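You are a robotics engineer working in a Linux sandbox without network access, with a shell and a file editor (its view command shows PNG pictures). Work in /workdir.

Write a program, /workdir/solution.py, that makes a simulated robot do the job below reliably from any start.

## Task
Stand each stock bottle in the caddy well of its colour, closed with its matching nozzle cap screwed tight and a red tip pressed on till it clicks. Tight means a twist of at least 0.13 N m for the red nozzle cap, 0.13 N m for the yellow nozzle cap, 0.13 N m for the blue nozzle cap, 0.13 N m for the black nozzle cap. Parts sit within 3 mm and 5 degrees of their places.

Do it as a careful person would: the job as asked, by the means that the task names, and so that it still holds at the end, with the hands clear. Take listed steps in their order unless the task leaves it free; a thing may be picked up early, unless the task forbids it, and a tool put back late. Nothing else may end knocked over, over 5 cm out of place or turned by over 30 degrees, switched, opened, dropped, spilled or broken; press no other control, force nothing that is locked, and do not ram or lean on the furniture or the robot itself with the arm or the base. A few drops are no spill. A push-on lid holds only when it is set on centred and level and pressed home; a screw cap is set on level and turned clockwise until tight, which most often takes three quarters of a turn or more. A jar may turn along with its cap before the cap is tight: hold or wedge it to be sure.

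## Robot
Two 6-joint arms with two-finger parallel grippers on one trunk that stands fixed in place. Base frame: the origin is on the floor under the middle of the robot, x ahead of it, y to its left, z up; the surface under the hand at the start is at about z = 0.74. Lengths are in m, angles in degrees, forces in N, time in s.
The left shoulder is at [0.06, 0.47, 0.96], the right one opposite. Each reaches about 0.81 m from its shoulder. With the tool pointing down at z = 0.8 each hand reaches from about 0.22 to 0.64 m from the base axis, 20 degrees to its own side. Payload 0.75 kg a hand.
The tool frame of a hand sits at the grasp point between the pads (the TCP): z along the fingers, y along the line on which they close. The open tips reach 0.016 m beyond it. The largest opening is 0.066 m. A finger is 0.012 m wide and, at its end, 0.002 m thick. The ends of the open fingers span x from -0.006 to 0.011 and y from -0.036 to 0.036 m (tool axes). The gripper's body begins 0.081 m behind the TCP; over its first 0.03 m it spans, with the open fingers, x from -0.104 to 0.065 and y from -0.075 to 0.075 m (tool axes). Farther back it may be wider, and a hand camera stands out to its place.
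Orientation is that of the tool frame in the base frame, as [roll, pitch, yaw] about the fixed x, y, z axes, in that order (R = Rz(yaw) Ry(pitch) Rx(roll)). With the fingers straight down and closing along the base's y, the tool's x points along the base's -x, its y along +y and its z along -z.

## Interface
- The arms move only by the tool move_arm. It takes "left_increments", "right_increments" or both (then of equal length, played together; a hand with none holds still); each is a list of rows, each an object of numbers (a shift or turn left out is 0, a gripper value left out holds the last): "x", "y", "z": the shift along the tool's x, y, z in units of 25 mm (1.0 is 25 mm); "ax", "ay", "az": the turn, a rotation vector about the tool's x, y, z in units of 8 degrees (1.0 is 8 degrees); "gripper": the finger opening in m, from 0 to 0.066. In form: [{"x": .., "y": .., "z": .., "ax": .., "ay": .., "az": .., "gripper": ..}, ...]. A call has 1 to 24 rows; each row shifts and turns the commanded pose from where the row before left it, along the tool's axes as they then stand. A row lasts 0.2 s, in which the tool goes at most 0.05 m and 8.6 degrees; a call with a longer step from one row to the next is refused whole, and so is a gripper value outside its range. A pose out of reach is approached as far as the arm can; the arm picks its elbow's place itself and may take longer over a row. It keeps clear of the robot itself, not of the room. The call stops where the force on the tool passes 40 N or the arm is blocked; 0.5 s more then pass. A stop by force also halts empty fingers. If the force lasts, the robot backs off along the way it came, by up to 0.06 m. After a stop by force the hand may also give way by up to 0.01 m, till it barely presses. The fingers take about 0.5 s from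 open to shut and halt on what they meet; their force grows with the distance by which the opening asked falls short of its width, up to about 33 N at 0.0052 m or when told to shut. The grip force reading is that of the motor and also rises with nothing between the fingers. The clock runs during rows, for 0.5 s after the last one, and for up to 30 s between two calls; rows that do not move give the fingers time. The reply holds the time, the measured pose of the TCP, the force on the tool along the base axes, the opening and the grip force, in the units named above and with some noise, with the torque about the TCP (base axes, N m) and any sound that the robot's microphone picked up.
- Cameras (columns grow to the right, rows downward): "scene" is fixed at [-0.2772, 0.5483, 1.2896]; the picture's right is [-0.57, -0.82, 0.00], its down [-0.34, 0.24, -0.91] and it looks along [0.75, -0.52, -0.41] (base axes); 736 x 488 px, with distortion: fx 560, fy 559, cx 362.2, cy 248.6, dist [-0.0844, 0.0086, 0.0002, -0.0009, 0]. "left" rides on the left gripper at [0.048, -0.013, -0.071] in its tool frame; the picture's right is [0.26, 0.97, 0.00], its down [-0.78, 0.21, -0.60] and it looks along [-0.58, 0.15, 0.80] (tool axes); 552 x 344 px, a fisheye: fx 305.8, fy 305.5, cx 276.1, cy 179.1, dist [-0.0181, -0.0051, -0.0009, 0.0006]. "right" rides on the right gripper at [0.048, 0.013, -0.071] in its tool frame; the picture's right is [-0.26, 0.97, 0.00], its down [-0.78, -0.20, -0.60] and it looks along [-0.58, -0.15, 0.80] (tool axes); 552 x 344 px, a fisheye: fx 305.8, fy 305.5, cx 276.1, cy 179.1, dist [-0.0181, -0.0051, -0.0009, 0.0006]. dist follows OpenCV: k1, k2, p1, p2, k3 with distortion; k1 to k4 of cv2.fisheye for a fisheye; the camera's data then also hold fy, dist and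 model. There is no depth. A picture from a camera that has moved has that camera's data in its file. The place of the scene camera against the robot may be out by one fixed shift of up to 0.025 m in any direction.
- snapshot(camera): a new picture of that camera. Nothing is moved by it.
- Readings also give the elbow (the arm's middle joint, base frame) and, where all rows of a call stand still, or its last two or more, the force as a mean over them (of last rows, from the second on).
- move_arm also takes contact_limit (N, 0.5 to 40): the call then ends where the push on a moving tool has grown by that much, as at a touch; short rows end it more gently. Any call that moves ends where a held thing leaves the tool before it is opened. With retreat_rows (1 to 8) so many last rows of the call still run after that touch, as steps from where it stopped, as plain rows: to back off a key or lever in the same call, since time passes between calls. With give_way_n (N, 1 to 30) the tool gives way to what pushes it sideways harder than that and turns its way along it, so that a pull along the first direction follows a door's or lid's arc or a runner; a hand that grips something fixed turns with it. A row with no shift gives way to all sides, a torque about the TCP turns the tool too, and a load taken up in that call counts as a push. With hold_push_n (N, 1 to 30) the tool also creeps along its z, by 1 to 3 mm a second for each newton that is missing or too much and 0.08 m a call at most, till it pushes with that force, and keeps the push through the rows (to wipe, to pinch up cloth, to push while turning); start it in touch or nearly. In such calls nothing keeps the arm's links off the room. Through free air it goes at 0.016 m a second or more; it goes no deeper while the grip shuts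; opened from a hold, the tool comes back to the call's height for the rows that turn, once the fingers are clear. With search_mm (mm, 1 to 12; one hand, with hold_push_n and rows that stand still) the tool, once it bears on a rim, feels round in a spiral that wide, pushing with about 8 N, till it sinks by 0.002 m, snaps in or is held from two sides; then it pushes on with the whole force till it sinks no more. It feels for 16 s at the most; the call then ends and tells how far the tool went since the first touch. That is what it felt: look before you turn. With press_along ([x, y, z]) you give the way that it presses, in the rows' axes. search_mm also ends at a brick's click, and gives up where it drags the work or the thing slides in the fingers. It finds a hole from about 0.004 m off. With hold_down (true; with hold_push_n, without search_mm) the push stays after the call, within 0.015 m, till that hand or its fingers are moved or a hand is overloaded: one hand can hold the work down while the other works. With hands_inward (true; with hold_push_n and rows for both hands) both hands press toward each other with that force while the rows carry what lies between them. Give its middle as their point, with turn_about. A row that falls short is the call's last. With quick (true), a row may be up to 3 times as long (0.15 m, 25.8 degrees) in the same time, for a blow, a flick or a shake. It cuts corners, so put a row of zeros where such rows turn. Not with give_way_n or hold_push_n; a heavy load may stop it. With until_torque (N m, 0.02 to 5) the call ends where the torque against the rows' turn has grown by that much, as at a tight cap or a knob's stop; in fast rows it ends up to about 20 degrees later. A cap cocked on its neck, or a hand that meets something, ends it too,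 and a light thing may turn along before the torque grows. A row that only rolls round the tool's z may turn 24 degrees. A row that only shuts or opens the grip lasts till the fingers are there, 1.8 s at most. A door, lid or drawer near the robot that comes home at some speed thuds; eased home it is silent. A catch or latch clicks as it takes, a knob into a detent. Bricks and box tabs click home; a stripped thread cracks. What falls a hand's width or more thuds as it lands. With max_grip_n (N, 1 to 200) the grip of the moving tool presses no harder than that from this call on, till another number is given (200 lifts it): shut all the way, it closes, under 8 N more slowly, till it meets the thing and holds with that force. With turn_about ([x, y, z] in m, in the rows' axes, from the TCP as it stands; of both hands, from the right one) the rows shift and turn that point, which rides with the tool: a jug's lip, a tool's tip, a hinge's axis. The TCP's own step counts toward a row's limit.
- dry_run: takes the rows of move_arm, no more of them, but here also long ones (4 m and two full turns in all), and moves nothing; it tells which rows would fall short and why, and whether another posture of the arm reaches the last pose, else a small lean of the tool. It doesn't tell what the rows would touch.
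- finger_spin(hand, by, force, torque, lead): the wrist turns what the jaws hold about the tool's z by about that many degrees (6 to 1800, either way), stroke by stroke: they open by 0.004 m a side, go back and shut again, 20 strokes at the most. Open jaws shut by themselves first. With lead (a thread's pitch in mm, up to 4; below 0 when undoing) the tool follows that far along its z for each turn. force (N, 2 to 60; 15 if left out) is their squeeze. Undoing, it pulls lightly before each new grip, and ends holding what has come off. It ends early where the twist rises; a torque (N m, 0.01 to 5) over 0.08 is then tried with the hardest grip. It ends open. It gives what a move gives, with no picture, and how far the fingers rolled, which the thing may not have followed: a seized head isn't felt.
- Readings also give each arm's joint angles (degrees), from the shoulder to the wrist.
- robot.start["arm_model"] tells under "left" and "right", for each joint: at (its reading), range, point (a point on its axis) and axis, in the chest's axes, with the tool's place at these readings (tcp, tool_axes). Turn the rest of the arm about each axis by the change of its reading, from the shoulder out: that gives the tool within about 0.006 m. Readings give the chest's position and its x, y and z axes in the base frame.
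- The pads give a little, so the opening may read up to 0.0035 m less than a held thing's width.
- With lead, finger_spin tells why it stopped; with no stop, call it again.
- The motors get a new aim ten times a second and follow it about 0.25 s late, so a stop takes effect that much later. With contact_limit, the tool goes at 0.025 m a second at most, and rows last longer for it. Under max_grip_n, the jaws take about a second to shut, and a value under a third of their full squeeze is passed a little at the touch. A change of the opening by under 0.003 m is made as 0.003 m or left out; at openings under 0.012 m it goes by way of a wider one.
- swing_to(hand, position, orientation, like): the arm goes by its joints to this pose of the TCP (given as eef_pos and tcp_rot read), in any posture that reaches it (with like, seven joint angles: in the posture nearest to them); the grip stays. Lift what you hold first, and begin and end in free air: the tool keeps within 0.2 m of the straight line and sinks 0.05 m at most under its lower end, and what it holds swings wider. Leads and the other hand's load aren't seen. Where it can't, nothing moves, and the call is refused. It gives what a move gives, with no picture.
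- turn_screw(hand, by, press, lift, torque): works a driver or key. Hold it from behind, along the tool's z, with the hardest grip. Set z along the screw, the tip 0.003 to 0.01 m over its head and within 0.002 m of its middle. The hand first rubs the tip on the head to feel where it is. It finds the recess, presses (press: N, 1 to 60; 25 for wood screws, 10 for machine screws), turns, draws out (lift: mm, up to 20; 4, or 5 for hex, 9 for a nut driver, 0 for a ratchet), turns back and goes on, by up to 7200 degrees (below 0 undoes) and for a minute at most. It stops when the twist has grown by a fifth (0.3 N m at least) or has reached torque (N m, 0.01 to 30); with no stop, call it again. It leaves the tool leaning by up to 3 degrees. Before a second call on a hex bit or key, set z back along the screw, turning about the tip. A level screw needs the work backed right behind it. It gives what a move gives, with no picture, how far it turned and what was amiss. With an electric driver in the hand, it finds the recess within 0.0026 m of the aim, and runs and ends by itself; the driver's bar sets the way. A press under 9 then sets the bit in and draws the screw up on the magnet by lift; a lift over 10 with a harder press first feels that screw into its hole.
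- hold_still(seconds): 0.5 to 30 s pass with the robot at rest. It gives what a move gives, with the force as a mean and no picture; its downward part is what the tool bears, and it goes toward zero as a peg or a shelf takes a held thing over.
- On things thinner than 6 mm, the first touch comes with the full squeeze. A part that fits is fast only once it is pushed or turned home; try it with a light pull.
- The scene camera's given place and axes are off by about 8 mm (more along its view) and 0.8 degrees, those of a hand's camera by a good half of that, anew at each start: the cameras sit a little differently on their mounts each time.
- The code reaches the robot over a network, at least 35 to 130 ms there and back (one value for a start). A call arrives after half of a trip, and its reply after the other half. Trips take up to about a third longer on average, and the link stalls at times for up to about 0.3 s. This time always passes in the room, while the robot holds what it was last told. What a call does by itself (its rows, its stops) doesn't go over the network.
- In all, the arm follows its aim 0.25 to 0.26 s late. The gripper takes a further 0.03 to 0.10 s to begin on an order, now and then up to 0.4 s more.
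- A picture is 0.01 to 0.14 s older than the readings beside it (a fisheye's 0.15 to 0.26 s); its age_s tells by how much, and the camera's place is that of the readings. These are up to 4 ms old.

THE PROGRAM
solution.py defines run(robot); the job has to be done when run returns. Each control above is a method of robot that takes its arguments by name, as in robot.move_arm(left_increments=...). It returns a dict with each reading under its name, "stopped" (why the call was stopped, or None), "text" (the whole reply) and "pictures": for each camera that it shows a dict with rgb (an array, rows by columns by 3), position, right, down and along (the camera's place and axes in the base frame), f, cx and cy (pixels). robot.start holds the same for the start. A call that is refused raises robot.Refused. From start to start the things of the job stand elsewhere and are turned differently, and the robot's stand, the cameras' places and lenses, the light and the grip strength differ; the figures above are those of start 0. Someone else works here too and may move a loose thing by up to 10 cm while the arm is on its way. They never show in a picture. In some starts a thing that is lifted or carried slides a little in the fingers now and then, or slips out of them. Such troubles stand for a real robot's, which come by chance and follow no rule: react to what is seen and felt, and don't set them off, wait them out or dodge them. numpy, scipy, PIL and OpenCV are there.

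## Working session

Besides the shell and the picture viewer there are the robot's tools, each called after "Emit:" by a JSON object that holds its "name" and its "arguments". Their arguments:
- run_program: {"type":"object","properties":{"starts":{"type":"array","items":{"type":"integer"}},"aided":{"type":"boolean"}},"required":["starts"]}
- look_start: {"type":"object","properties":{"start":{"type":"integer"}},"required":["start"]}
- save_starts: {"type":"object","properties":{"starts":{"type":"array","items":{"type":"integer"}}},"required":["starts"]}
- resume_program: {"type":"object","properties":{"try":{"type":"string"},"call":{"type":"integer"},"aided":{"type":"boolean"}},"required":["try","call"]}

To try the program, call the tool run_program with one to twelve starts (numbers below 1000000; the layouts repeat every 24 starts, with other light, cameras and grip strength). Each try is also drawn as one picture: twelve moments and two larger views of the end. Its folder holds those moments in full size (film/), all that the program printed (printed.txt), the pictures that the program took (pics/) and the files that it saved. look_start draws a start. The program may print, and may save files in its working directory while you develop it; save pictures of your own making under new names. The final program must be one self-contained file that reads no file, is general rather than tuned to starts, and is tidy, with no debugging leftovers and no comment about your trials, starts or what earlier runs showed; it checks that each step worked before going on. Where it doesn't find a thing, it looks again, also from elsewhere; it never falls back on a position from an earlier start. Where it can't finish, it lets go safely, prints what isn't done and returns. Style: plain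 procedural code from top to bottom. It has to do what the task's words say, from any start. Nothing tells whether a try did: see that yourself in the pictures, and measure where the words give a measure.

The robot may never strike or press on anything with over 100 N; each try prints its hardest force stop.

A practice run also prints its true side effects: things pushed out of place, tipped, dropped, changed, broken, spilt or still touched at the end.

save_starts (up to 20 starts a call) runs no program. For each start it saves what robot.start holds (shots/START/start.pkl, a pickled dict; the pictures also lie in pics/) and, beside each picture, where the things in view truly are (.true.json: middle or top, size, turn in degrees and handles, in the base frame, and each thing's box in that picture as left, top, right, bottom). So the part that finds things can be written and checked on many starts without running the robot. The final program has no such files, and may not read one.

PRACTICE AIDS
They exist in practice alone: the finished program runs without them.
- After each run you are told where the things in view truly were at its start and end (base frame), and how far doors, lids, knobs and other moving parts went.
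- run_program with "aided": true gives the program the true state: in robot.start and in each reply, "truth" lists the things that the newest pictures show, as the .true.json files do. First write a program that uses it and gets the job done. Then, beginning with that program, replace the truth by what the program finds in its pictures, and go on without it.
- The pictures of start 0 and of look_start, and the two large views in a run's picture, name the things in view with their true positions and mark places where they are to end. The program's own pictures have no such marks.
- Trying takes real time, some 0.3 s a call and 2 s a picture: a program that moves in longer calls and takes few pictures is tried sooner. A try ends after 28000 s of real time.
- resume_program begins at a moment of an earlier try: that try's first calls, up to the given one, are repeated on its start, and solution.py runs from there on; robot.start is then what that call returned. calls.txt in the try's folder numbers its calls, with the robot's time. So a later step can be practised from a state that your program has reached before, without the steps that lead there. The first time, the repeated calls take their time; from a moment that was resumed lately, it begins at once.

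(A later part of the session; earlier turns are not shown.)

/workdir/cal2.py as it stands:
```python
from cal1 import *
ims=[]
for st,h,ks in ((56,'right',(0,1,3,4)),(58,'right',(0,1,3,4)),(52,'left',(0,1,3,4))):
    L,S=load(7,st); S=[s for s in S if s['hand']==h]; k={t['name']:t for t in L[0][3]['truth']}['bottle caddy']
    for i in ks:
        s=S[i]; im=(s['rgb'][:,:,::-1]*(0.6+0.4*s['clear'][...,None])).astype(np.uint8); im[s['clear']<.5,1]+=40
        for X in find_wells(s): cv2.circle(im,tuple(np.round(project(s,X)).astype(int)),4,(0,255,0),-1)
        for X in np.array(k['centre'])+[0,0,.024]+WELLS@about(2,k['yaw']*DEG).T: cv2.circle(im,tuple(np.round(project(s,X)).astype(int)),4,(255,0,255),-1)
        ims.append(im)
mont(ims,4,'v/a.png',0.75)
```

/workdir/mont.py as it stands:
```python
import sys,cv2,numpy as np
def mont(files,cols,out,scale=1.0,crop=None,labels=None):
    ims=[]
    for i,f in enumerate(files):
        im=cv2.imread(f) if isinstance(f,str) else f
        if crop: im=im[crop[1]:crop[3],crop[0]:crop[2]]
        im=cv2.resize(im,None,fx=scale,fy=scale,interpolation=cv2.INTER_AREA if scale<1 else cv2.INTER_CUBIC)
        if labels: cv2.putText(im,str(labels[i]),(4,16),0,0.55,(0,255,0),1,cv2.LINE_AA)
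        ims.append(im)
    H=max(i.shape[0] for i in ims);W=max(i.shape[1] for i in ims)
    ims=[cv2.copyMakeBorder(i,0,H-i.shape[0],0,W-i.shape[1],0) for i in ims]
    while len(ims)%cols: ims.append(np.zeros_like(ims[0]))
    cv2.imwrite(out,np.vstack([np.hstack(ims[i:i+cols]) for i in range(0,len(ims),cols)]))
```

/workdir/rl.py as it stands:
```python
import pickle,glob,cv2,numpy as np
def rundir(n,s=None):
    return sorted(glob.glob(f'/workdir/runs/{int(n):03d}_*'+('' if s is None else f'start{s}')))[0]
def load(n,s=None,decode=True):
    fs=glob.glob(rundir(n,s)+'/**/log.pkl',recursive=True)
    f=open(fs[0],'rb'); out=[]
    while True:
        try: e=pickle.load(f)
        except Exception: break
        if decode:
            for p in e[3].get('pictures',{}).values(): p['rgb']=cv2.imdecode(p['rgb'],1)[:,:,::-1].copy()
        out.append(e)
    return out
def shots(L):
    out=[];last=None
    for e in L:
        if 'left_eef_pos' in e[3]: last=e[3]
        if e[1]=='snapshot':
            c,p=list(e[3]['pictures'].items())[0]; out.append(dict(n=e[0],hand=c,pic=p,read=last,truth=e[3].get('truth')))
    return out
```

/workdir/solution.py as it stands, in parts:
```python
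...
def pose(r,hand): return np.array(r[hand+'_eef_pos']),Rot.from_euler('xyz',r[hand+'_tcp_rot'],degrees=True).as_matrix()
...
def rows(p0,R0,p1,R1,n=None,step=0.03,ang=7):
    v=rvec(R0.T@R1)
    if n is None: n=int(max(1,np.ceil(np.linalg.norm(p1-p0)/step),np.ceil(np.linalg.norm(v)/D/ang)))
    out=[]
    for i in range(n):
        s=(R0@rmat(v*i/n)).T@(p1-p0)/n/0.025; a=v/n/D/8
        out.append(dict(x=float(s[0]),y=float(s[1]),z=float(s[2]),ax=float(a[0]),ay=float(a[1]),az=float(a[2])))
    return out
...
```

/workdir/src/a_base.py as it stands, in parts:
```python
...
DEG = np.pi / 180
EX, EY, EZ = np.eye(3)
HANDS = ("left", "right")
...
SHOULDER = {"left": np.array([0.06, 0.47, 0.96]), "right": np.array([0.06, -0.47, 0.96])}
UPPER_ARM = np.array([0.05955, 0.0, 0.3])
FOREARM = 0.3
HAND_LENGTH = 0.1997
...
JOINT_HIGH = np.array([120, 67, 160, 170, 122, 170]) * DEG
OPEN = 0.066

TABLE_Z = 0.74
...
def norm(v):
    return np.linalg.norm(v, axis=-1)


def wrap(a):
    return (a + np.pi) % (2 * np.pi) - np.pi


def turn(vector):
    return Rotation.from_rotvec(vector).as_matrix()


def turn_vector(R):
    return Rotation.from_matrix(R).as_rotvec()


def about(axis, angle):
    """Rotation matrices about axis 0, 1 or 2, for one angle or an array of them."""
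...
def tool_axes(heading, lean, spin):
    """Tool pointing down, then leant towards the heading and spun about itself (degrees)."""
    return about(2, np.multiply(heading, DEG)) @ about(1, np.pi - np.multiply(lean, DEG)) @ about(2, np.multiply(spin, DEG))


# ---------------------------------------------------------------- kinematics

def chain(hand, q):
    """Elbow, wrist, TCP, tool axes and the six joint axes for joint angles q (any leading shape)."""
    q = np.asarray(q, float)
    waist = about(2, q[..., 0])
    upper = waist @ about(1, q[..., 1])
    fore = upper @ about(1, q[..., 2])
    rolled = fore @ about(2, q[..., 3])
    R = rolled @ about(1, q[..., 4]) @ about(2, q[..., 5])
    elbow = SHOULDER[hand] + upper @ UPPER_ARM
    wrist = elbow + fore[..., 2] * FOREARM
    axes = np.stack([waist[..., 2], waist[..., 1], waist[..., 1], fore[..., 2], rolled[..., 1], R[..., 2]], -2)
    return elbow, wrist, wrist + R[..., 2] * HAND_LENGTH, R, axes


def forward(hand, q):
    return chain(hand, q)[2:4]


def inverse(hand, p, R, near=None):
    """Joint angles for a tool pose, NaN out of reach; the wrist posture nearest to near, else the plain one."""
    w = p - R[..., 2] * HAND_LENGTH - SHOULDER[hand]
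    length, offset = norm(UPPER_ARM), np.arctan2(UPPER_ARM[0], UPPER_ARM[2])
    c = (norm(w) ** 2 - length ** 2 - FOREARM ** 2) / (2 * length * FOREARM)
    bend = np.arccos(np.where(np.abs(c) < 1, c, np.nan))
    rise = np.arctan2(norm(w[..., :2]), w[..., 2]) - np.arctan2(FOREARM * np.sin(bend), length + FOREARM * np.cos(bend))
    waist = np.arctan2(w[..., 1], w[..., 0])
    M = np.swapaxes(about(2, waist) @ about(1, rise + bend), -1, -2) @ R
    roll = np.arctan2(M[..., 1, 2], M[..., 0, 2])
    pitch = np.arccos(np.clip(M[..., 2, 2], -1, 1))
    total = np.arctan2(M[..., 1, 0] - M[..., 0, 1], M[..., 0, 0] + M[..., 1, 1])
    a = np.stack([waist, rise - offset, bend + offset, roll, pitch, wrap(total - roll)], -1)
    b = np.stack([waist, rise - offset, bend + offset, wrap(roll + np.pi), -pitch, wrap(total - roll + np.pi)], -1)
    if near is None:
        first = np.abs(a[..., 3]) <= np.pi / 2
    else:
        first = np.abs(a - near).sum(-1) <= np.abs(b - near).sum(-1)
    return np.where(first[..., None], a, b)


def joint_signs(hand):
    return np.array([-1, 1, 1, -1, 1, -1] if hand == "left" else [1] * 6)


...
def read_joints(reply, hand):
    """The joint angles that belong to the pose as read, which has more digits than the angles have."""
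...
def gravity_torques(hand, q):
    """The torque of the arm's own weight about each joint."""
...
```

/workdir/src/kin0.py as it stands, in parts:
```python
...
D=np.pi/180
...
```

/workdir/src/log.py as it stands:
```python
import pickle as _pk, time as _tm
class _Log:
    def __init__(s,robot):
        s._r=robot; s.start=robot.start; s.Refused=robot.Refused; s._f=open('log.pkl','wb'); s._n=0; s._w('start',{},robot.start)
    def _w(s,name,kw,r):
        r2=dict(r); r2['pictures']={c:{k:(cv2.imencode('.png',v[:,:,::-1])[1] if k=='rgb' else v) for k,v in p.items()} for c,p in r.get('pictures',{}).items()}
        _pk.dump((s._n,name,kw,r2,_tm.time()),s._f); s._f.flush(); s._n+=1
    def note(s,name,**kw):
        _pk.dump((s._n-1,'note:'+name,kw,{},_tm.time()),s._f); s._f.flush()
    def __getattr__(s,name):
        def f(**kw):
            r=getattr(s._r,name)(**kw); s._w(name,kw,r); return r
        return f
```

View /workdir/v/a.png

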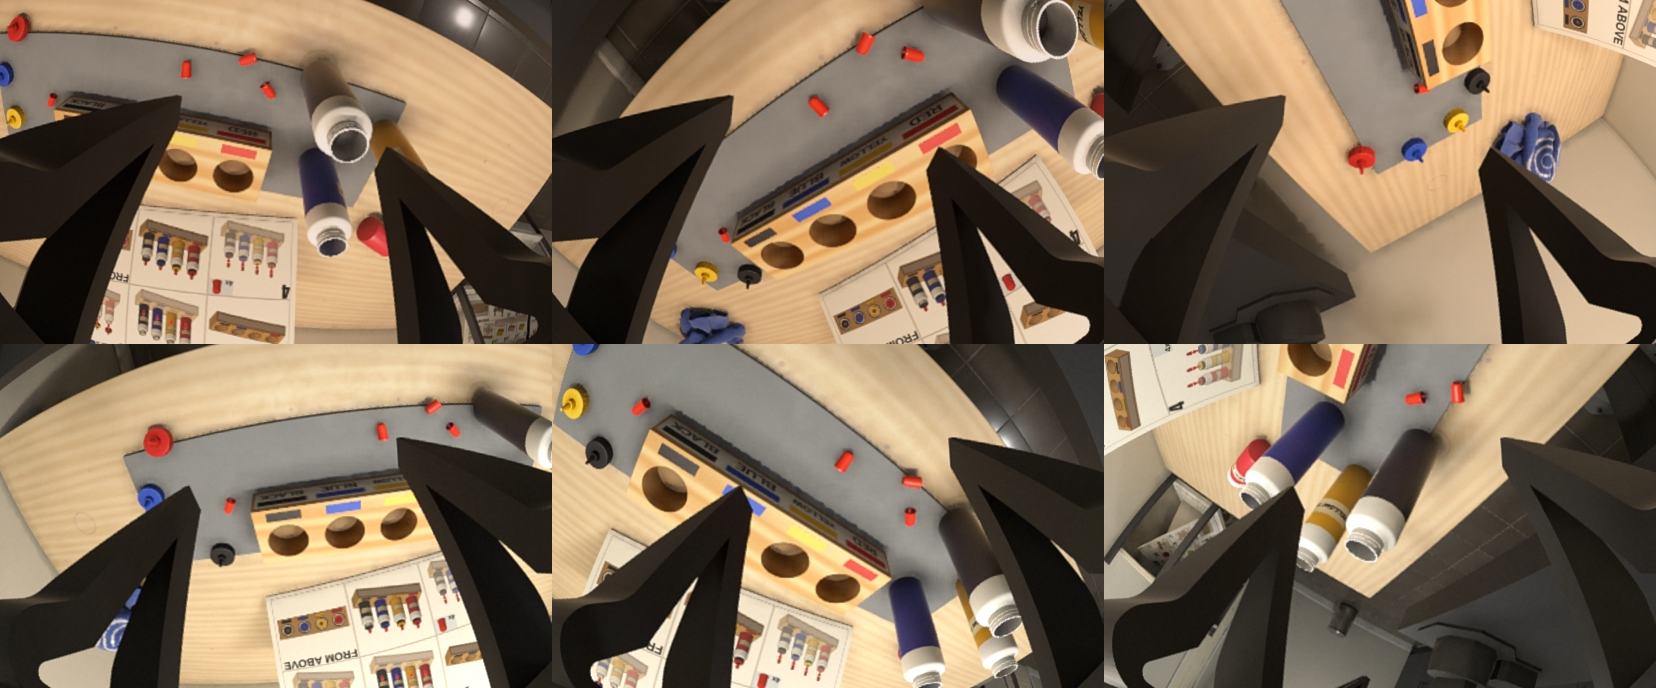

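```bash
cd /workdir; cat > fit1.py <<'E'
exec(open('/workdir/src/a_base.py').read())
import rl
np.set_printoptions(linewidth=200,suppress=True,precision=2)
L=rl.load(7,48,False)
print([e[3]['text'] for e in L if e[1]=='move_arm'][0])
print([e[3]['text'] for e in L if e[1]=='swing_to'][1])
for st in range(48,60):
    L=rl.load(7,st,False); D={h:[] for h in HANDS}; last=L[0][3]
    for i,e in enumerate(L):
        if e[1]=='swing_to' and not e[3]['stopped']:
            h=e[2]['hand']; near=np.array(e[2]['like'])[[0,1,3,4,5,6]]*joint_signs(h)*DEG
            qc=inverse(h,np.array(e[2]['position']),Rotation.from_euler('xyz',e[2]['orientation'],degrees=True).as_matrix(),near)
            q0=read_joints(last,h); q1=read_joints(L[i+1][3],h)
            D[h].append((gravity_torques(h,q1),np.sign(q1-q0)*(np.abs(q1-q0)>1.0*DEG),(q1-qc)/DEG))
        if 'left_eef_pos' in e[3]: last=e[3]
    for h in HANDS:
        G,Sg,E=map(np.array,zip(*D[h])); out=''
        for j in range(6):
            k=Sg[:,j]!=0
            A=np.stack([G[k,j],Sg[k,j]],1); x=np.linalg.lstsq(A,E[k,j],rcond=1e-3)[0]
            out+=' | %5.2f %5.2f (%.2f)'%(x[0],x[1],(E[k,j]-A@x).std())
        print(st,h[0],out)
for g,s,e in D['left']: print(g,s,e)
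E
python3 fit1.py
```

```text
t: 40.0
left_eef_pos: [0.2503, 0.4196, 0.9981]
left_tcp_rot: [179.8, -15.4, 179.9]
left_contact_force: [2.1, -0.5, 1.6]
left_mean force: [1.78, -0.26, 0.94]
left_torque: [-0.06, -0.01, 0.0]
left_opening: 0.039
left_gripper_force: 0.1
left_joint angles: [11.9, -19.2, 0.0, 123.1, 2.9, 91.3, 11.4]
left_elbow: [0.0178, 0.479, 1.2629]
right_eef_pos: [0.2491, -0.42, 1.0466]
right_tcp_rot: [-179.7, -0.7, 179.9]
right_contact_force: [1.2, 0.8, -0.8]
right_mean force: [0.37, 0.47, 0.16]
right_torque: [-0.01, -0.03, -0.01]
right_opening: 0.0659
right_gripper_force: 0.0
right_joint angles: [14.9, -30.6, 0.0, 121.1, -0.1, 90.4, 14.9]
right_elbow: [-0.0378, -0.4959, 1.249]
left joints allow a turn about the tool's z of: [180.0, -160.0]
chest position: [-0.0, -0.0001, 0.9599]
chest axes: [[1.0, 0.0, 0.0], [0.0, 1.0, 0.0], [0.0, 0.0, 1.0]]
head pan, tilt: [2.5, 59.6]
t: 3.8
left_eef_pos: [0.2989, 0.0999, 1.0472]
left_tcp_rot: [179.3, -0.4, 180.0]
left_contact_force: [1.5, -1.2, 1.9]
left_torque: [0.07, 0.02, 0.06]
left_opening: 0.0659
left_gripper_force: 0.1
left_joint angles: [57.2, 16.8, 0.0, 69.9, 0.0, 94.1, 57.1]
left_elbow: [0.1381, 0.3489, 1.23]
right_eef_pos: [0.2508, -0.4188, 1.0475]
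right_tcp_rot: [-179.8, -0.6, 180.0]
right_contact_force: [2.3, 1.4, 0.7]
right_torque: [0.06, -0.02, -0.06]
right_opening: 0.0659
right_gripper_force: 0.0
right_joint angles: [15.1, -30.4, 0.0, 120.7, 0.0, 90.3, 15.1]
right_elbow: [-0.0371, -0.4961, 1.2489]
chest position: [-0.0, -0.0001, 0.9599]
chest axes: [[1.0, 0.0, 0.0], [0.0, 1.0, 0.0], [0.0, 0.0, 1.0]]
head pan, tilt: [2.5, 59.6]
48 l  |  0.00 -0.21 (0.08) |  0.16 -0.64 (0.10) |  0.18 -0.54 (0.18) |  1.85  0.00 (0.09) |  0.03 -0.16 (0.22) | -0.42 -0.28 (0.15)
48 r  |  0.00 -0.25 (0.10) |  0.16 -0.58 (0.15) |  0.16 -0.44 (0.11) |  0.58 -0.13 (0.15) |  0.43 -0.11 (0.10) | 18.58 -0.36 (0.21)
49 l  |  0.00 -0.25 (0.07) |  0.16 -0.53 (0.28) |  0.16 -0.40 (0.19) |  1.49 -0.08 (0.10) |  0.74 -0.12 (0.19) | -0.71 -0.36 (0.11)
49 r  |  0.00 -0.17 (0.06) |  0.17 -0.59 (0.14) |  0.17 -0.45 (0.14) |  2.16  0.09 (0.27) |  0.97 -0.07 (0.15) |  0.68 -0.17 (0.25)
50 l  |  0.00 -0.24 (0.04) |  0.16 -0.56 (0.17) |  0.15 -0.38 (0.08) |  1.18 -0.09 (0.13) |  0.99 -0.03 (0.16) |  4.54 -0.31 (0.16)
50 r  |  0.00 -0.28 (0.08) |  0.15 -0.59 (0.09) |  0.17 -0.41 (0.10) |  1.51  0.04 (0.18) |  0.66 -0.12 (0.15) |  4.05 -0.23 (0.24)
51 l  |  0.00 -0.26 (0.10) |  0.17 -0.65 (0.15) |  0.17 -0.51 (0.11) |  1.28 -0.17 (0.10) |  0.72 -0.13 (0.18) |  2.83 -0.45 (0.15)
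51 r  |  0.00 -0.26 (0.15) |  0.17 -0.58 (0.17) |  0.15 -0.48 (0.16) |  1.52 -0.03 (0.16) |  0.65 -0.18 (0.13) |  1.42 -0.33 (0.22)
52 l  |  0.00 -0.21 (0.08) |  0.17 -0.57 (0.08) |  0.15 -0.31 (0.10) |  1.38 -0.10 (0.14) |  0.62 -0.07 (0.07) | 10.04 -0.45 (0.18)
52 r  |  0.00 -0.28 (0.09) |  0.16 -0.55 (0.14) |  0.17 -0.44 (0.09) |  0.32  0.02 (0.32) |  0.34 -0.11 (0.12) | -0.32 -0.15 (0.26)
53 l  |  0.00 -0.25 (0.13) |  0.17 -0.57 (0.11) |  0.16 -0.39 (0.10) |  0.54 -0.02 (0.21) |  1.02 -0.04 (0.14) | -12.50 -0.13 (0.17)
53 r  |  0.00 -0.18 (0.13) |  0.16 -0.59 (0.16) |  0.17 -0.50 (0.12) |  0.91 -0.03 (0.12) |  0.68 -0.09 (0.19) | -5.85 -0.27 (0.17)
54 l  |  0.00 -0.23 (0.11) |  0.17 -0.56 (0.10) |  0.15 -0.40 (0.10) |  1.74 -0.09 (0.20) |  0.85 -0.08 (0.15) | -2.26 -0.38 (0.20)
54 r  |  0.00 -0.26 (0.11) |  0.17 -0.52 (0.12) |  0.16 -0.43 (0.15) |  1.45 -0.09 (0.16) |  0.26 -0.14 (0.16) |  4.60 -0.30 (0.11)
55 l  |  0.00 -0.22 (0.07) |  0.16 -0.57 (0.11) |  0.17 -0.44 (0.11) |  2.17 -0.05 (0.10) |  0.64 -0.08 (0.12) | -4.60 -0.36 (0.22)
55 r  |  0.00 -0.24 (0.12) |  0.17 -0.61 (0.15) |  0.16 -0.45 (0.15) |  1.50 -0.01 (0.13) |  0.69 -0.07 (0.17) | -0.96 -0.32 (0.16)
56 l  |  0.00 -0.30 (0.09) |  0.17 -0.54 (0.11) |  0.15 -0.40 (0.13) |  2.46 -0.00 (0.06) |  0.40 -0.10 (0.15) | -5.86 -0.32 (0.20)
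56 r  |  0.00 -0.24 (0.13) |  0.17 -0.55 (0.08) |  0.14 -0.32 (0.11) |  1.88 -0.07 (0.31) |  0.99 -0.08 (0.14) | -21.79 -0.22 (0.47)
57 l  |  0.00 -0.23 (0.08) |  0.16 -0.60 (0.14) |  0.16 -0.39 (0.10) |  0.95 -0.15 (0.21) |  1.02 -0.06 (0.16) | -7.39 -0.30 (0.17)
57 r  |  0.00 -0.22 (0.11) |  0.16 -0.63 (0.16) |  0.17 -0.41 (0.08) |  2.08 -0.10 (0.13) |  0.38 -0.06 (0.11) | 10.12 -0.37 (0.18)
58 l  |  0.00 -0.20 (0.08) |  0.15 -0.64 (0.13) |  0.19 -0.42 (0.05) |  1.31 -0.04 (0.14) |  0.45 -0.08 (0.14) |  4.19 -0.38 (0.18)
58 r  |  0.00 -0.21 (0.07) |  0.17 -0.58 (0.16) |  0.16 -0.48 (0.15) |  0.14 -0.18 (0.20) |  0.99 -0.10 (0.18) |  2.42 -0.27 (0.14)
59 l  |  0.00 -0.20 (0.18) |  0.16 -0.62 (0.10) |  0.18 -0.35 (0.13) |  0.79 -0.03 (0.18) |  0.42 -0.12 (0.17) | -3.53 -0.26 (0.25)
59 r  |  0.00 -0.21 (0.10) |  0.16 -0.62 (0.19) |  0.19 -0.52 (0.05) |  1.38 -0.11 (0.12) |  0.39 -0.15 (0.11) | -4.19 -0.36 (0.14)
[ 0.    6.3   3.46 -0.04  0.01  0.  ] [-1. -0. -1. -0.  1. -1.] [ 0.01  0.85  0.79 -0.12  0.    0.41]
[ 0.    7.41  3.48 -0.01  0.03  0.  ] [-0.  1. -1.  0. -1.  1.] [ 0.1   0.51  0.94  0.07  0.18 -0.69]
[0.   6.96 3.65 0.03 0.26 0.02] [-0. -1.  1.  1. -1.  1.] [ 0.21  1.83  0.46  0.2   0.1  -0.63]
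[0.   6.57 3.59 0.01 0.33 0.01] [ 1. -1.  1. -1. -1.  1.] [-0.33  1.73  0.45  0.07 -0.04 -0.23]
[0.   4.62 2.81 0.   0.51 0.01] [ 0. -1.  1. -1. -1.  1.] [-0.14  1.37  0.07  0.07  0.59 -0.15]
[ 0.    5.29  3.56 -0.    0.29  0.01] [ 1. -0. -1.  1.  1. -1.] [-0.37  1.5   1.07  0.33 -0.1  -0.1 ]
[ 0.    5.98  3.46  0.16  0.05 -0.  ] [ 0.  1. -1. -1.  1. -1.] [-0.19  0.19  1.19  0.19 -0.31  0.58]
[ 0.    5.96  3.49 -0.17  0.11 -0.02] [-1. -0.  1.  1. -1. -1.] [ 0.17  1.71  0.08 -0.03  0.38 -0.04]
[ 0.    4.61  3.26  0.05 -0.09  0.  ] [-1. -1.  1. -1.  1.  1.] [ 0.21  1.26  0.25  0.23 -0.14 -0.34]
[ 0.    5.57  3.48 -0.01  0.03 -0.  ] [ 1.  1. -1.  1.  0.  1.] [ 0.14  0.38  0.89 -0.38  0.08 -0.06]
[ 0.    2.65  3.48 -0.02  0.03  0.  ] [-1. -1.  1.  0.  1. -1.] [ 0.44  0.9   0.21 -0.22 -0.06  0.33]
[ 0.    2.44  3.25  0.02 -0.1   0.  ] [ 1.  0.  1. -1. -1.  1.] [-0.18  0.65  0.22  0.14 -0.13 -0.02]
```

```bash
cd /workdir; python3 - <<'E'
import rl,pickle,numpy as np
from mont import mont
L=rl.load(6,51); S=rl.shots(L)
print(len(S),[(s['n'],s['hand']) for s in S])
S=[s for s in S if s['hand']!='scene']
mont([s['pic']['rgb'][:,:,::-1].copy() for s in S],5,'v/a.png',0.65,labels=[s['n'] for s in S])
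np.set_printoptions(linewidth=200,suppress=True,precision=2)
for st in (48,49,53,54,55,59):
    W=pickle.load(open(f'/tmp/cal{st}.pkl','rb'))[0]
    for h in ('left','right'):
        t=W[h]; print(st,h,np.degrees(t[:6]),t[6:9]*1e3,np.degrees(t[9:12]),t[12:17]*1e3,t[18:]*100)
E
```

```text
26 [(5, 'right'), (8, 'right'), (11, 'right'), (14, 'right'), (17, 'right'), (20, 'right'), (23, 'right'), (26, 'right'), (29, 'right'), (32, 'right'), (35, 'right'), (38, 'right'), (41, 'right'), (44, 'right'), (47, 'right'), (52, 'left'), (55, 'left'), (58, 'left'), (61, 'left'), (64, 'left'), (66, 'left'), (68, 'left'), (70, 'left'), (72, 'left'), (74, 'left'), (75, 'scene')]
48 left [-0.42 -0.17 -0.19  1.44  0.46 -0.46] [-1.65 -0.8   4.51] [ 0.16 -0.6  -0.01] [ 0.43 -1.86 -1.48 -0.    0.  ] [-0. -0.  0. -0. -0.  0.]
48 right [-0.54 -0.27  0.24  1.88 -0.93 -4.87] [-1.48 -5.57  4.68] [ 0.62 -0.42 -0.17] [-1.36 -1.18  0.54 -0.    0.  ] [ 0.  0. -0.  0.  0. -0.]
49 left [ 0.12  0.35 -0.4   0.16  0.02  0.29] [ 3.46 -2.47 -3.07] [-0.05 -0.06  0.02] [-1.91 -0.68  1.64 -0.    0.  ] [-0.  0. -0.  0.  0. -0.]
49 right [ 0.77  0.38 -0.33 -2.43 -0.5   2.6 ] [3.28 0.47 3.28] [-0.28  0.04  0.11] [-1.23  2.33  1.12 -0.    0.  ] [-0.  0. -0.  0.  0.  0.]
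53 left [ 0.33 -0.04 -0.37 -1.97 -1.93  0.3 ] [-4.31  1.05  2.35] [ 0.21 -0.68  0.01] [-4.94  3.24 -0.41 -0.   -0.  ] [-0.  0. -0.  0.  0.  0.]
53 right [-0.49 -0.22  0.34  0.51  0.44  1.48] [-2.12 -2.96 -3.35] [ 0.39 -0.48  0.08] [-0.1   2.44  1.53 -0.    0.  ] [ 0. -0. -0. -0.  0.  0.]
54 left [ 0.06 -0.31 -0.38  0.22  0.89  2.03] [-0.11  4.05 -1.88] [-0.08  0.1   0.06] [-1.58 -0.71 -2.81 -0.   -0.  ] [-0.  0. -0. -0.  0.  0.]
54 right [-0.91 -0.5  -0.24  3.1  -0.22  1.52] [1.55 1.16 0.7 ] [ 0.05 -0.71  0.06] [-2.88 -1.64 -1.45  0.    0.  ] [ 0. -0.  0. -0. -0.  0.]
55 left [-0.13 -0.32  0.4   0.19 -0.38  3.01] [ 1.76 -4.38 -2.73] [-0.08 -0.07  0.14] [ 0.73 -0.25  1.14  0.    0.  ] [-0. -0.  0.  0. -0.  0.]
55 right [-0.58  0.2  -0.37  1.51  0.81  2.77] [-1.23 -1.31 12.38] [ 0.12 -0.18  0.12] [ 0.9  -0.2   0.94 -0.   -0.  ] [ 0.  0. -0.  0.  0. -0.]
59 left [-1.07 -0.04  0.42  2.92 -1.59 -0.44] [-2.15  0.61  0.34] [ 0.08 -0.1  -0.02] [-1.32 -1.36  2.75 -0.   -0.  ] [-0.  0. -0.  0.  0.  0.]
59 right [ 0.86  0.52 -0.76 -3.51  1.6   0.54] [-2.34 -0.62  5.76] [ 0.67 -0.19  0.02] [ 1.45  4.51  0.21 -0.   -0.  ] [-0.  0. -0. -0.  0.  0.]
```

View /workdir/v/a.png

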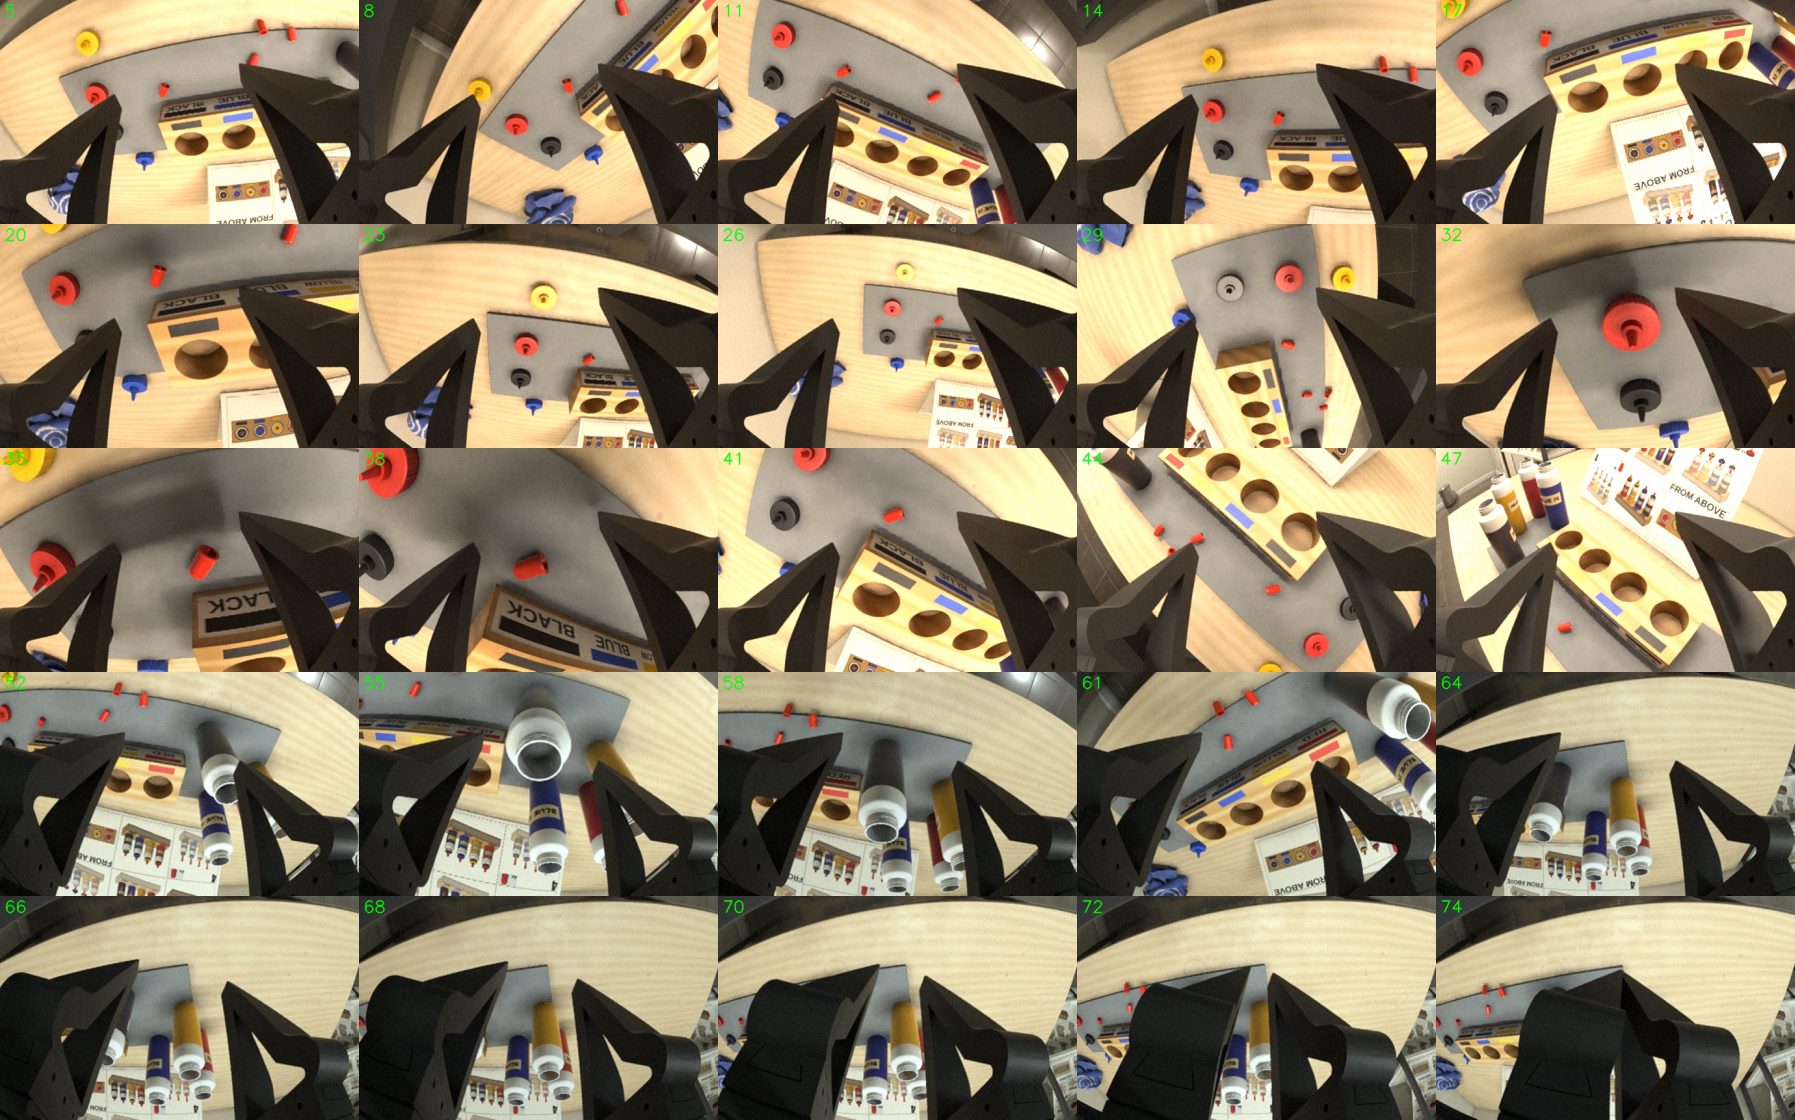

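```bash
cd /workdir; cp src/a_base.py src/old_a_base.py; sed -i "s#src/a_base.py#src/old_a_base.py#" cal1.py cal2.py cal3.py fit1.py
python3 - <<'E'
s=open('src/a_base.py').read()
i=s.index('# ---------------------------------------------------------------- kinematics')
s=s[:i]+'''# ---------------------------------------------------------------- kinematics

def chain(base, q):
    """Elbow, wrist, TCP, tool axes and the six joint axes for joint angles q (any leading shape)."""
    q = np.asarray(q, float)
    waist = about(2, q[..., 0])
    upper = waist @ about(1, q[..., 1])
    fore = upper @ about(1, q[..., 2])
    rolled = fore @ about(2, q[..., 3])
    R = rolled @ about(1, q[..., 4]) @ about(2, q[..., 5])
    elbow = base + upper @ UPPER_ARM
    wrist = elbow + fore[..., 2] * FOREARM
    axes = np.stack([waist[..., 2], waist[..., 1], waist[..., 1], fore[..., 2], rolled[..., 1], R[..., 2]], -2)
    return elbow, wrist, wrist + R[..., 2] * HAND_LENGTH, R, axes


def forward(base, q):
    return chain(base, q)[2:4]


def inverse(base, p, R, near=None):
    """Joint angles for a tool pose, NaN out of reach; the wrist posture nearest to near, else the plain one."""
    w = p - R[..., 2] * HAND_LENGTH - base
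    length, offset = norm(UPPER_ARM), np.arctan2(UPPER_ARM[0], UPPER_ARM[2])
    c = (norm(w) ** 2 - length ** 2 - FOREARM ** 2) / (2 * length * FOREARM)
    bend = np.arccos(np.where(np.abs(c) < 1, c, np.nan))
    rise = np.arctan2(norm(w[..., :2]), w[..., 2]) - np.arctan2(FOREARM * np.sin(bend), length + FOREARM * np.cos(bend))
    waist = np.arctan2(w[..., 1], w[..., 0])
    M = np.swapaxes(about(2, waist) @ about(1, rise + bend), -1, -2) @ R
    roll = np.arctan2(M[..., 1, 2], M[..., 0, 2])
    pitch = np.arccos(np.clip(M[..., 2, 2], -1, 1))
    total = np.arctan2(M[..., 1, 0] - M[..., 0, 1], M[..., 0, 0] + M[..., 1, 1])
    a = np.stack([waist, rise - offset, bend + offset, roll, pitch, wrap(total - roll)], -1)
    b = np.stack([waist, rise - offset, bend + offset, wrap(roll + np.pi), -pitch, wrap(total - roll + np.pi)], -1)
    if near is None:
        first = np.abs(a[..., 3]) <= np.pi / 2
    else:
        first = np.abs(a - near).sum(-1) <= np.abs(b - near).sum(-1)
    return np.where(first[..., None], a, b)


def joint_twists(base, q, origin):
    """How the point origin moves and turns with each joint: a 6 by 6 matrix, a column a joint."""
    elbow, wrist, _, _, axes = chain(base, q)
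    points = np.array([base, base, elbow, wrist, wrist, wrist])
    return np.hstack([np.cross(axes, origin - points), axes]).T


def sag(q):
    """By how much each joint gives under the arm's own weight."""
    elbow, wrist, tcp, R, axes = chain(np.zeros(3), q)
    masses = [(1, 0.79, 0.68 * elbow), (2, 0.32, elbow + 0.35 * (wrist - elbow)),
              (3, 0.53, elbow + 0.87 * (wrist - elbow)), (5, 0.6, tcp + R @ [-0.008, 0, -0.11])]
    points = [np.zeros(3), np.zeros(3), elbow, wrist, wrist, wrist]
    return COMPLIANCE * [sum(axes[j] @ np.cross(at - points[j], -9.81 * kg * EZ) for last, kg, at in masses if j <= last)
                         for j in range(6)]


def joint_signs(hand):
    return np.array([-1, 1, 1, -1, 1, -1] if hand == "left" else [1] * 6)


def read_pose(reply, hand):
    return np.array(reply[hand + "_eef_pos"], float), Rotation.from_euler("xyz", reply[hand + "_tcp_rot"], degrees=True).as_matrix()


def read_joints(reply, hand):
    """The joint angles that belong to the pose as read, which has more digits than the angles have."""
    coarse = np.array(reply[hand + "_joint angles"])[[0, 1, 3, 4, 5, 6]] * joint_signs(hand) * DEG
    p, R = read_pose(reply, hand)
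    q = coarse.copy()
    for _ in range(2):
        at, axes = forward(SHOULDER[hand], q)
        J = joint_twists(SHOULDER[hand], q, at) * np.array([5, 5, 5, 1, 1, 1])[:, None]
        miss = np.r_[(p - at) * 5, turn_vector(R @ axes.T)]
        q += np.linalg.solve(J.T @ J + 0.02 * np.eye(6), J.T @ miss + 0.02 * (coarse - q))
    return q
'''
s=s.replace("OPEN = 0.066\n","COMPLIANCE = np.array([0.6, 0.163, 0.165, 1.4, 0.65, 1.4]) * DEG\nSTICTION = np.array([0.24, 0.59, 0.43, 0.07, 0.1, 0.3]) * DEG\nOPEN = 0.066\n")
open('src/a_base.py','w').write(s)
E
cat > src/b_motion.py <<'E'


# ---------------------------------------------------------------- moving

job = {}
arms = {hand: dict(base=SHOULDER[hand].copy(), offsets=np.zeros(6), slack=np.zeros(6), held=None) for hand in HANDS}


def take_in(reply):
    job["reply"] = reply
    for hand in HANDS:
        arms[hand]["read"] = read_joints(reply, hand)
        arms[hand]["width"] = reply[hand + "_opening"]
    return reply


def joints(hand):
    return arms[hand]["read"] + arms[hand]["offsets"]


def tool_pose(hand):
    return forward(arms[hand]["base"], joints(hand))


def row_between(a, b):
    shift, spin = (b[0] - a[0]) @ a[1] / 0.025, turn_vector(a[1].T @ b[1]) / (8 * DEG)
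    return dict(zip(("x", "y", "z", "ax", "ay", "az"), np.r_[shift, spin].tolist()))


def send(hand, rows, **options):
    """Plays rows in calls of allowed length; ends at the first call that is stopped."""
    for first in range(0, len(rows), 24):
        reply = take_in(job["robot"].move_arm(**{hand + "_increments": rows[first:first + 24]}, **options))
        if reply["stopped"]:
            break
    return reply


def follow(hand, path, lead=1.0, **options):
    """Runs through joint angles, a row each, aiming ahead by what the joints lose to weight and stiction."""
    arm = arms[hand]
    before, slack = joints(hand), arm["slack"]
    poses, last = [forward(SHOULDER[hand], arm["read"] - sag(before) + slack)], before
    for q in path:
        moving = np.abs(q - last) > 0.02 * DEG
        slack = np.where(moving, np.sign(q - last) * STICTION, slack)
        last = np.where(moving, q, last)
        aim = last - arm["offsets"] - sag(q) + arm["slack"] + lead * (slack - arm["slack"])
        poses.append(forward(SHOULDER[hand], aim))
    reply = send(hand, [row_between(a, b) for a, b in zip(poses, poses[1:])], **options)
    arm["slack"] = np.zeros(6) if reply["stopped"] else arm["slack"] + lead * (slack - arm["slack"])
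    moved = np.abs(joints(hand) - before) > 0.03 * DEG
    if not reply["stopped"]:
        arm["slack"] = np.where(moved, slack, arm["slack"])
    return reply


def paced(hand, path, speed):
    """A dense joint path thinned to one point a row, gentle at both ends; speed 1 is near a row's limit."""
    path = np.vstack([joints(hand), path])
    p, R = forward(arms[hand]["base"], path)
    spin = np.arccos(np.clip((np.einsum("nij,nij->n", R[1:], R[:-1]) - 1) / 2, -1, 1))
    steps = np.max([norm(np.diff(p, axis=0)) / 0.035, spin / (7 * DEG), np.abs(np.diff(path, axis=0)).max(1) / (12 * DEG)], 0)
    way = np.r_[0, np.cumsum(steps + 1e-9)]
    count = int(np.ceil(way[-1] / speed))
    shares = np.ones(count) if count < 3 else np.r_[0.4, np.ones(count), 0.6, 0.25]
    marks = np.cumsum(shares) / shares.sum() * way[-1]
    return np.stack([np.interp(marks, way, path[:, j]) for j in range(6)], 1)


def straight_path(hand, start, p, R, count=12):
    """Joint angles along the straight line from the joint angles start to a tool pose."""
    base = arms[hand]["base"]
    p0, R0 = forward(base, start)
    spin, path = turn_vector(R @ R0.T), [start]
    for share in np.arange(1, count + 1) / count:
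        path.append(inverse(base, p0 + share * (p - p0), turn(share * spin) @ R0, path[-1]))
    return np.array(path[1:])


def glide(hand, p, R, speed=0.5, **options):
    return follow(hand, paced(hand, straight_path(hand, joints(hand), p, R), speed), **options)


def settle(hand, p, R, within=0.0006, tries=4):
    """Corrects the tool's pose until the readings agree with it."""
    for _ in range(tries):
        at, axes = tool_pose(hand)
        if norm(at - p) < within and norm(turn_vector(axes @ R.T)) < within * 15:
            return True
        follow(hand, paced(hand, [inverse(arms[hand]["base"], p, R, joints(hand))], 0.5), lead=0.85)
    return norm(tool_pose(hand)[0] - p) < 2 * within


def set_fingers(hand, width, **options):
    return send(hand, [{"gripper": float(width)}], **options)
E
cat > exp/common.py <<'E'
import time
np.set_printoptions(linewidth=200,suppress=True,precision=2)
CAL={53:dict(left=([0.33,-0.04,-0.37,-1.97,-1.93,0.3],[-4.94,3.24,-0.41]),right=([-0.49,-0.22,0.34,0.51,0.44,1.48],[-0.1,2.44,1.53]))}
def begin(robot,st=53):
    job['robot']=robot=_Log(robot); take_in(robot.start)
    for h in HANDS:
        arms[h]['offsets']=np.array(CAL[st][h][0])*DEG; arms[h]['base']=SHOULDER[h]+np.array(CAL[st][h][1])/1000
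    return robot
def say(tag,h,p=None,R=None):
    r=job['reply']; a,A=tool_pose(h)
    s='%s t%.1f'%(tag,r['t'])
    s+=' p'+str(a*1000) if p is None else ' e'+str((a-p)*1000)+str(turn_vector(A@R.T)/DEG)
    print(s,'F',r[h+'_contact_force'],'T',r[h+'_torque'],'o',r[h+'_opening'],r[h+'_gripper_force'],r['stopped'] or '',[l for l in r['text'].split('\n') if not l.startswith(('left_','right_','chest','head','t:','left joints','right joints'))] or '')
def jgo(h,p,R,speed=1):
    q=inverse(arms[h]['base'],np.array(p,float),R); assert np.isfinite(q).all(),p
    return follow(h,paced(h,np.linspace(joints(h),q,30),speed))
def peek(cam,*names):
    r=job['robot'].snapshot(camera=cam)
    for t in r.get('truth',[]):
        if any(n in t['name'] for n in names): print('   #',t['name'],t['centre'],t['yaw'],t['tilt'])
    return r.get('truth',[])
def radial(h,p): return np.arctan2(p[1]-SHOULDER[h][1],p[0]-SHOULDER[h][0])/DEG
E
cat > exp/e3.py <<'E'
def run(robot):
    robot=begin(robot)
    jgo('right',[0.40,-0.30,1.0],tool_axes(25,0,0))
    h='left'; p=np.array([0.371,0.228,0.749+0.125]); R=tool_axes(-20,0,0)
    jgo(h,p+[0,0,.08],R); say('above',h,p+[0,0,.08],R); settle(h,p+[0,0,.08],R); say('set',h,p+[0,0,.08],R)
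    peek(h,'black stock')
    glide(h,p,R); say('down',h,p,R); settle(h,p,R); say('set',h,p,R)
    set_fingers(h,0); say('shut',h,p,R)
    glide(h,p+[0,0,.05],R); say('up',h,p+[0,0,.05],R); peek(h,'black stock')
    S=np.array([0.31,-0.03,0.74]); p=S+[0,0,.125]; R=tool_axes(-63,0,0)
    jgo(h,p+[0,0,.05],R); say('st',h,p+[0,0,.05],R)
    glide(h,p+[0,0,.004],R,0.3); settle(h,p+[0,0,.004],R); say('low',h,p,R)
    glide(h,p-[0,0,.002],R,0.1); say('on',h,p,R)
    set_fingers(h,OPEN); say('open',h,p,R); glide(h,p+[0,0,.08],R)
    T=peek(h,'black stock'); 
    jgo(h,[0.27,0.10,1.0],tool_axes(-63,30,0)); jgo(h,[0.27,0.07,0.90],tool_axes(-63,60,0))
    h='right'; p=np.array([0.541,-0.232,0.749+0.018]); R=tool_axes(26,0,-30)
    jgo(h,p+[0,0,.06],R); settle(h,p+[0,0,.06],R); peek(h,'black nozzle')
    glide(h,p+[0,0,.003],R,0.3); say('down',h,p,R); settle(h,p,R); say('set',h,p,R)
    set_fingers(h,0); say('shut',h,p,R)
    glide(h,p+[0,0,.10],R); peek(h,'black nozzle'); say('up',h)
    jgo(h,[0.45,-0.22,0.97],R)
    p=S+[0,0,.162+.018]; R=tool_axes(60,0,-90)
    jgo(h,p+[0,0,.03],R); settle(h,p+[0,0,.03],R); peek(h,'black'); say('over',h,p,R)
    glide(h,p+[0,0,.004],R,0.2); settle(h,p+[0,0,.004],R); say('near',h,p,R); peek('left','black')
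    print('CALL',robot._n)
    for d in (.004,.008,.012,.016):
        glide(h,tool_pose(h)[0]*[0,0,1]+p*[1,1,0]-[0,0,.004],R,0.1); say('dn',h,p,R)
    peek('left','black'); peek(h,'black')
    print('CALL',robot._n)
    take_in(robot.finger_spin(hand=h,by=540,force=30,torque=0.2,lead=3)); say('spin',h,p,R)
    peek('left','black'); peek(h,'black')
E
cat > mk.sh <<'E'
#!/bin/bash
cd /workdir; cat src/a_base.py src/b_motion.py src/log.py exp/common.py exp/$1.py > solution.py; python3 -c "import ast;ast.parse(open('solution.py').read())"
E
chmod +x mk.sh; ./mk.sh e3
```

```text
(no output)
```

Emit:
{"name": "run_program", "arguments": {"starts": [53], "aided": true}}

```text
start 53: the program ran to its end; ended at 132 s after 59 calls; force stops 0; side effects: none; picture: runs/008_start53/film.png
truly, at the start (base frame, m): bottle caddy middle [0.493, -0.015, 0.773], turned -90.0 degrees; red stock bottle middle [0.549, 0.265, 0.83], turned -10.0 degrees; yellow stock bottle middle [0.415, 0.301, 0.83], turned 61.0 degrees; blue stock bottle middle [0.505, 0.189, 0.83], turned -86.0 degrees; black stock bottle middle [0.371, 0.228, 0.83], turned 90.0 degrees; red nozzle cap middle [0.396, -0.303, 0.766], turned 18.0 degrees; red nozzle tip middle [0.416, 0.111, 0.755], turned 74.0 degrees; yellow nozzle cap middle [0.46, -0.303, 0.766], turned 119.0 degrees; red nozzle tip middle [0.369, 0.004, 0.755], turned -30.0 degrees; blue nozzle cap middle [0.314, -0.257, 0.757], turned 159.0 degrees; red nozzle tip middle [0.366, 0.101, 0.755], turned -65.0 degrees; black nozzle cap middle [0.541, -0.232, 0.766], turned -41.0 degrees; red nozzle tip middle [0.334, -0.12, 0.746], turned 175.0 degrees; grey work board middle [0.455, -0.015, 0.744], turned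 -90.0 degrees; stock leaflet middle [0.732, 0.041, 0.873], turned -84.0 degrees
truly, at the end (base frame, m): bottle caddy middle [0.493, -0.015, 0.773], turned -90.0 degrees; red stock bottle middle [0.549, 0.265, 0.83], turned -10.0 degrees; yellow stock bottle middle [0.415, 0.301, 0.83], turned 61.0 degrees; blue stock bottle middle [0.505, 0.189, 0.83], turned -86.0 degrees; black stock bottle middle [0.313, -0.032, 0.821], turned -25.0 degrees; red nozzle cap middle [0.396, -0.303, 0.766], turned 18.0 degrees; red nozzle tip middle [0.418, 0.111, 0.755], turned -6.0 degrees; yellow nozzle cap middle [0.46, -0.303, 0.766], turned 119.0 degrees; red nozzle tip middle [0.37, 0.006, 0.755], turned 50.0 degrees; blue nozzle cap middle [0.314, -0.257, 0.757], turned 159.0 degrees; red nozzle tip middle [0.368, 0.102, 0.755], turned 16.0 degrees; black nozzle cap middle [0.313, -0.032, 0.91], turned 25.0 degrees; red nozzle tip middle [0.334, -0.12, 0.746], turned 175.0 degrees; grey work board middle [0.455, -0.015, 0.744], turned -90.0 degrees; stock leaflet middle [0.732, 0.041, 0.873], turned -84.0 degrees
.02] o 0.0504 25.4  
   # black stock bottle [0.366, 0.229, 0.877] 89.0 2
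st t19.0 e[2.55 0.44 0.46][-0.23 -0.45  0.57] F [-4.2, 8.3, -3.8] T [-0.02, -0.03, 0.07] o 0.0504 24.5  
low t24.6 e[-0.13  1.17  2.14][ 0.45 -0.02  0.11] F [2.3, -4.6, -4.1] T [0.02, 0.0, 0.0] o 0.0504 25.7  
on t25.6 e[ 0.39 -1.01  1.58][-0.37 -0.24 -0.34] F [2.8, -5.4, 3.2] T [0.16, 0.1, 0.03] o 0.0504 24.9  
open t27.0 e[ 0.4  -0.92  1.58][-0.37 -0.24 -0.34] F [-0.4, 0.2, 0.4] T [-0.02, -0.04, 0.0] o 0.066 0.1  
   # black stock bottle [0.311, -0.031, 0.821] 46.0 0
   # black nozzle cap [0.541, -0.232, 0.766] -41.0 0
down t42.6 e[-0.48 -0.81  4.98][-0.02 -0.13 -0.01] F [0.6, 1.1, 1.9] T [-0.02, 0.04, 0.09] o 0.066 0.1  
set t45.1 e[-0.17 -0.11 -0.3 ][ 0.01  0.09 -0.01] F [0.9, -1.3, 1.6] T [-0.04, 0.16, 0.11] o 0.066 0.0  
shut t46.1 e[0.54 1.48 0.09][ 0.29 -0.21  0.09] F [1.3, 1.3, 0.1] T [-0.03, 0.05, 0.04] o 0.0375 24.7  
   # black nozzle cap [0.541, -0.235, 0.863] -42.0 2
up t48.6 p[ 539.96 -233.09  862.25] F [-0.7, 0.7, -3.2] T [0.03, -0.02, 0.0] o 0.0375 25.2  
   # black stock bottle [0.311, -0.031, 0.821] 46.0 0
   # black nozzle cap [0.311, -0.033, 0.951] 52.0 3
over t58.1 e[-0.62 -1.35 29.69][-0.52  0.19 -0.03] F [-1.4, -1.1, -1.6] T [0.03, -0.03, 0.05] o 0.0372 25.5  
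near t61.1 e[0.11 0.32 3.71][0.01 0.12 0.23] F [2.4, 4.2, 1.4] T [-0.07, 0.03, -0.04] o 0.0372 24.9  
   # black stock bottle [0.311, -0.031, 0.821] 46.0 0
   # black nozzle cap [0.312, -0.032, 0.923] 52.0 2
CALL 51
dn t62.2 e[-1.19 -0.19 -1.59][-0.05  0.03 -0.28] F [0.9, 0.2, 1.0] T [-0.04, 0.04, 0.06] o 0.0372 24.8  
dn t63.2 e[ 0.01  0.09 -5.  ][ 0.4  -0.2   0.32] F [0.4, 2.2, 2.2] T [-0.03, 0.01, -0.01] o 0.0372 25.4  
dn t64.2 e[ 0.81 -0.19 -7.18][ 0.04 -0.02 -0.29] F [-3.2, -5.5, 0.7] T [0.13, 0.06, 0.05] o 0.0372 25.2  
dn t65.3 e[ 0.62  1.19 -7.29][ 0.18 -0.2   0.11] F [1.0, 1.5, 12.0] T [-0.23, 0.14, -0.11] o 0.0372 25.1  
   # black stock bottle [0.311, -0.033, 0.821] 46.0 1
   # black nozzle cap [0.312, -0.031, 0.914] 51.0 1
   # black stock bottle [0.311, -0.033, 0.821] 46.0 1
   # black nozzle cap [0.312, -0.031, 0.914] 51.0 1
CALL 57
spin t131.5 e[  2.69  -0.62 -11.24][-0.15  0.99 97.81] F [-1.6, -3.0, 0.5] T [-0.05, 0.02, -0.02] o 0.066 0.1  ['fingers rolled: 387.0', 'strokes: 5']
   # black stock bottle [0.313, -0.032, 0.821] -25.0 0
   # black nozzle cap [0.313, -0.032, 0.91] 25.0 0
   # black stock bottle [0.313, -0.032, 0.821] -25.0 0
   # black nozzle cap [0.313, -0.032, 0.91] 25.0 0
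```

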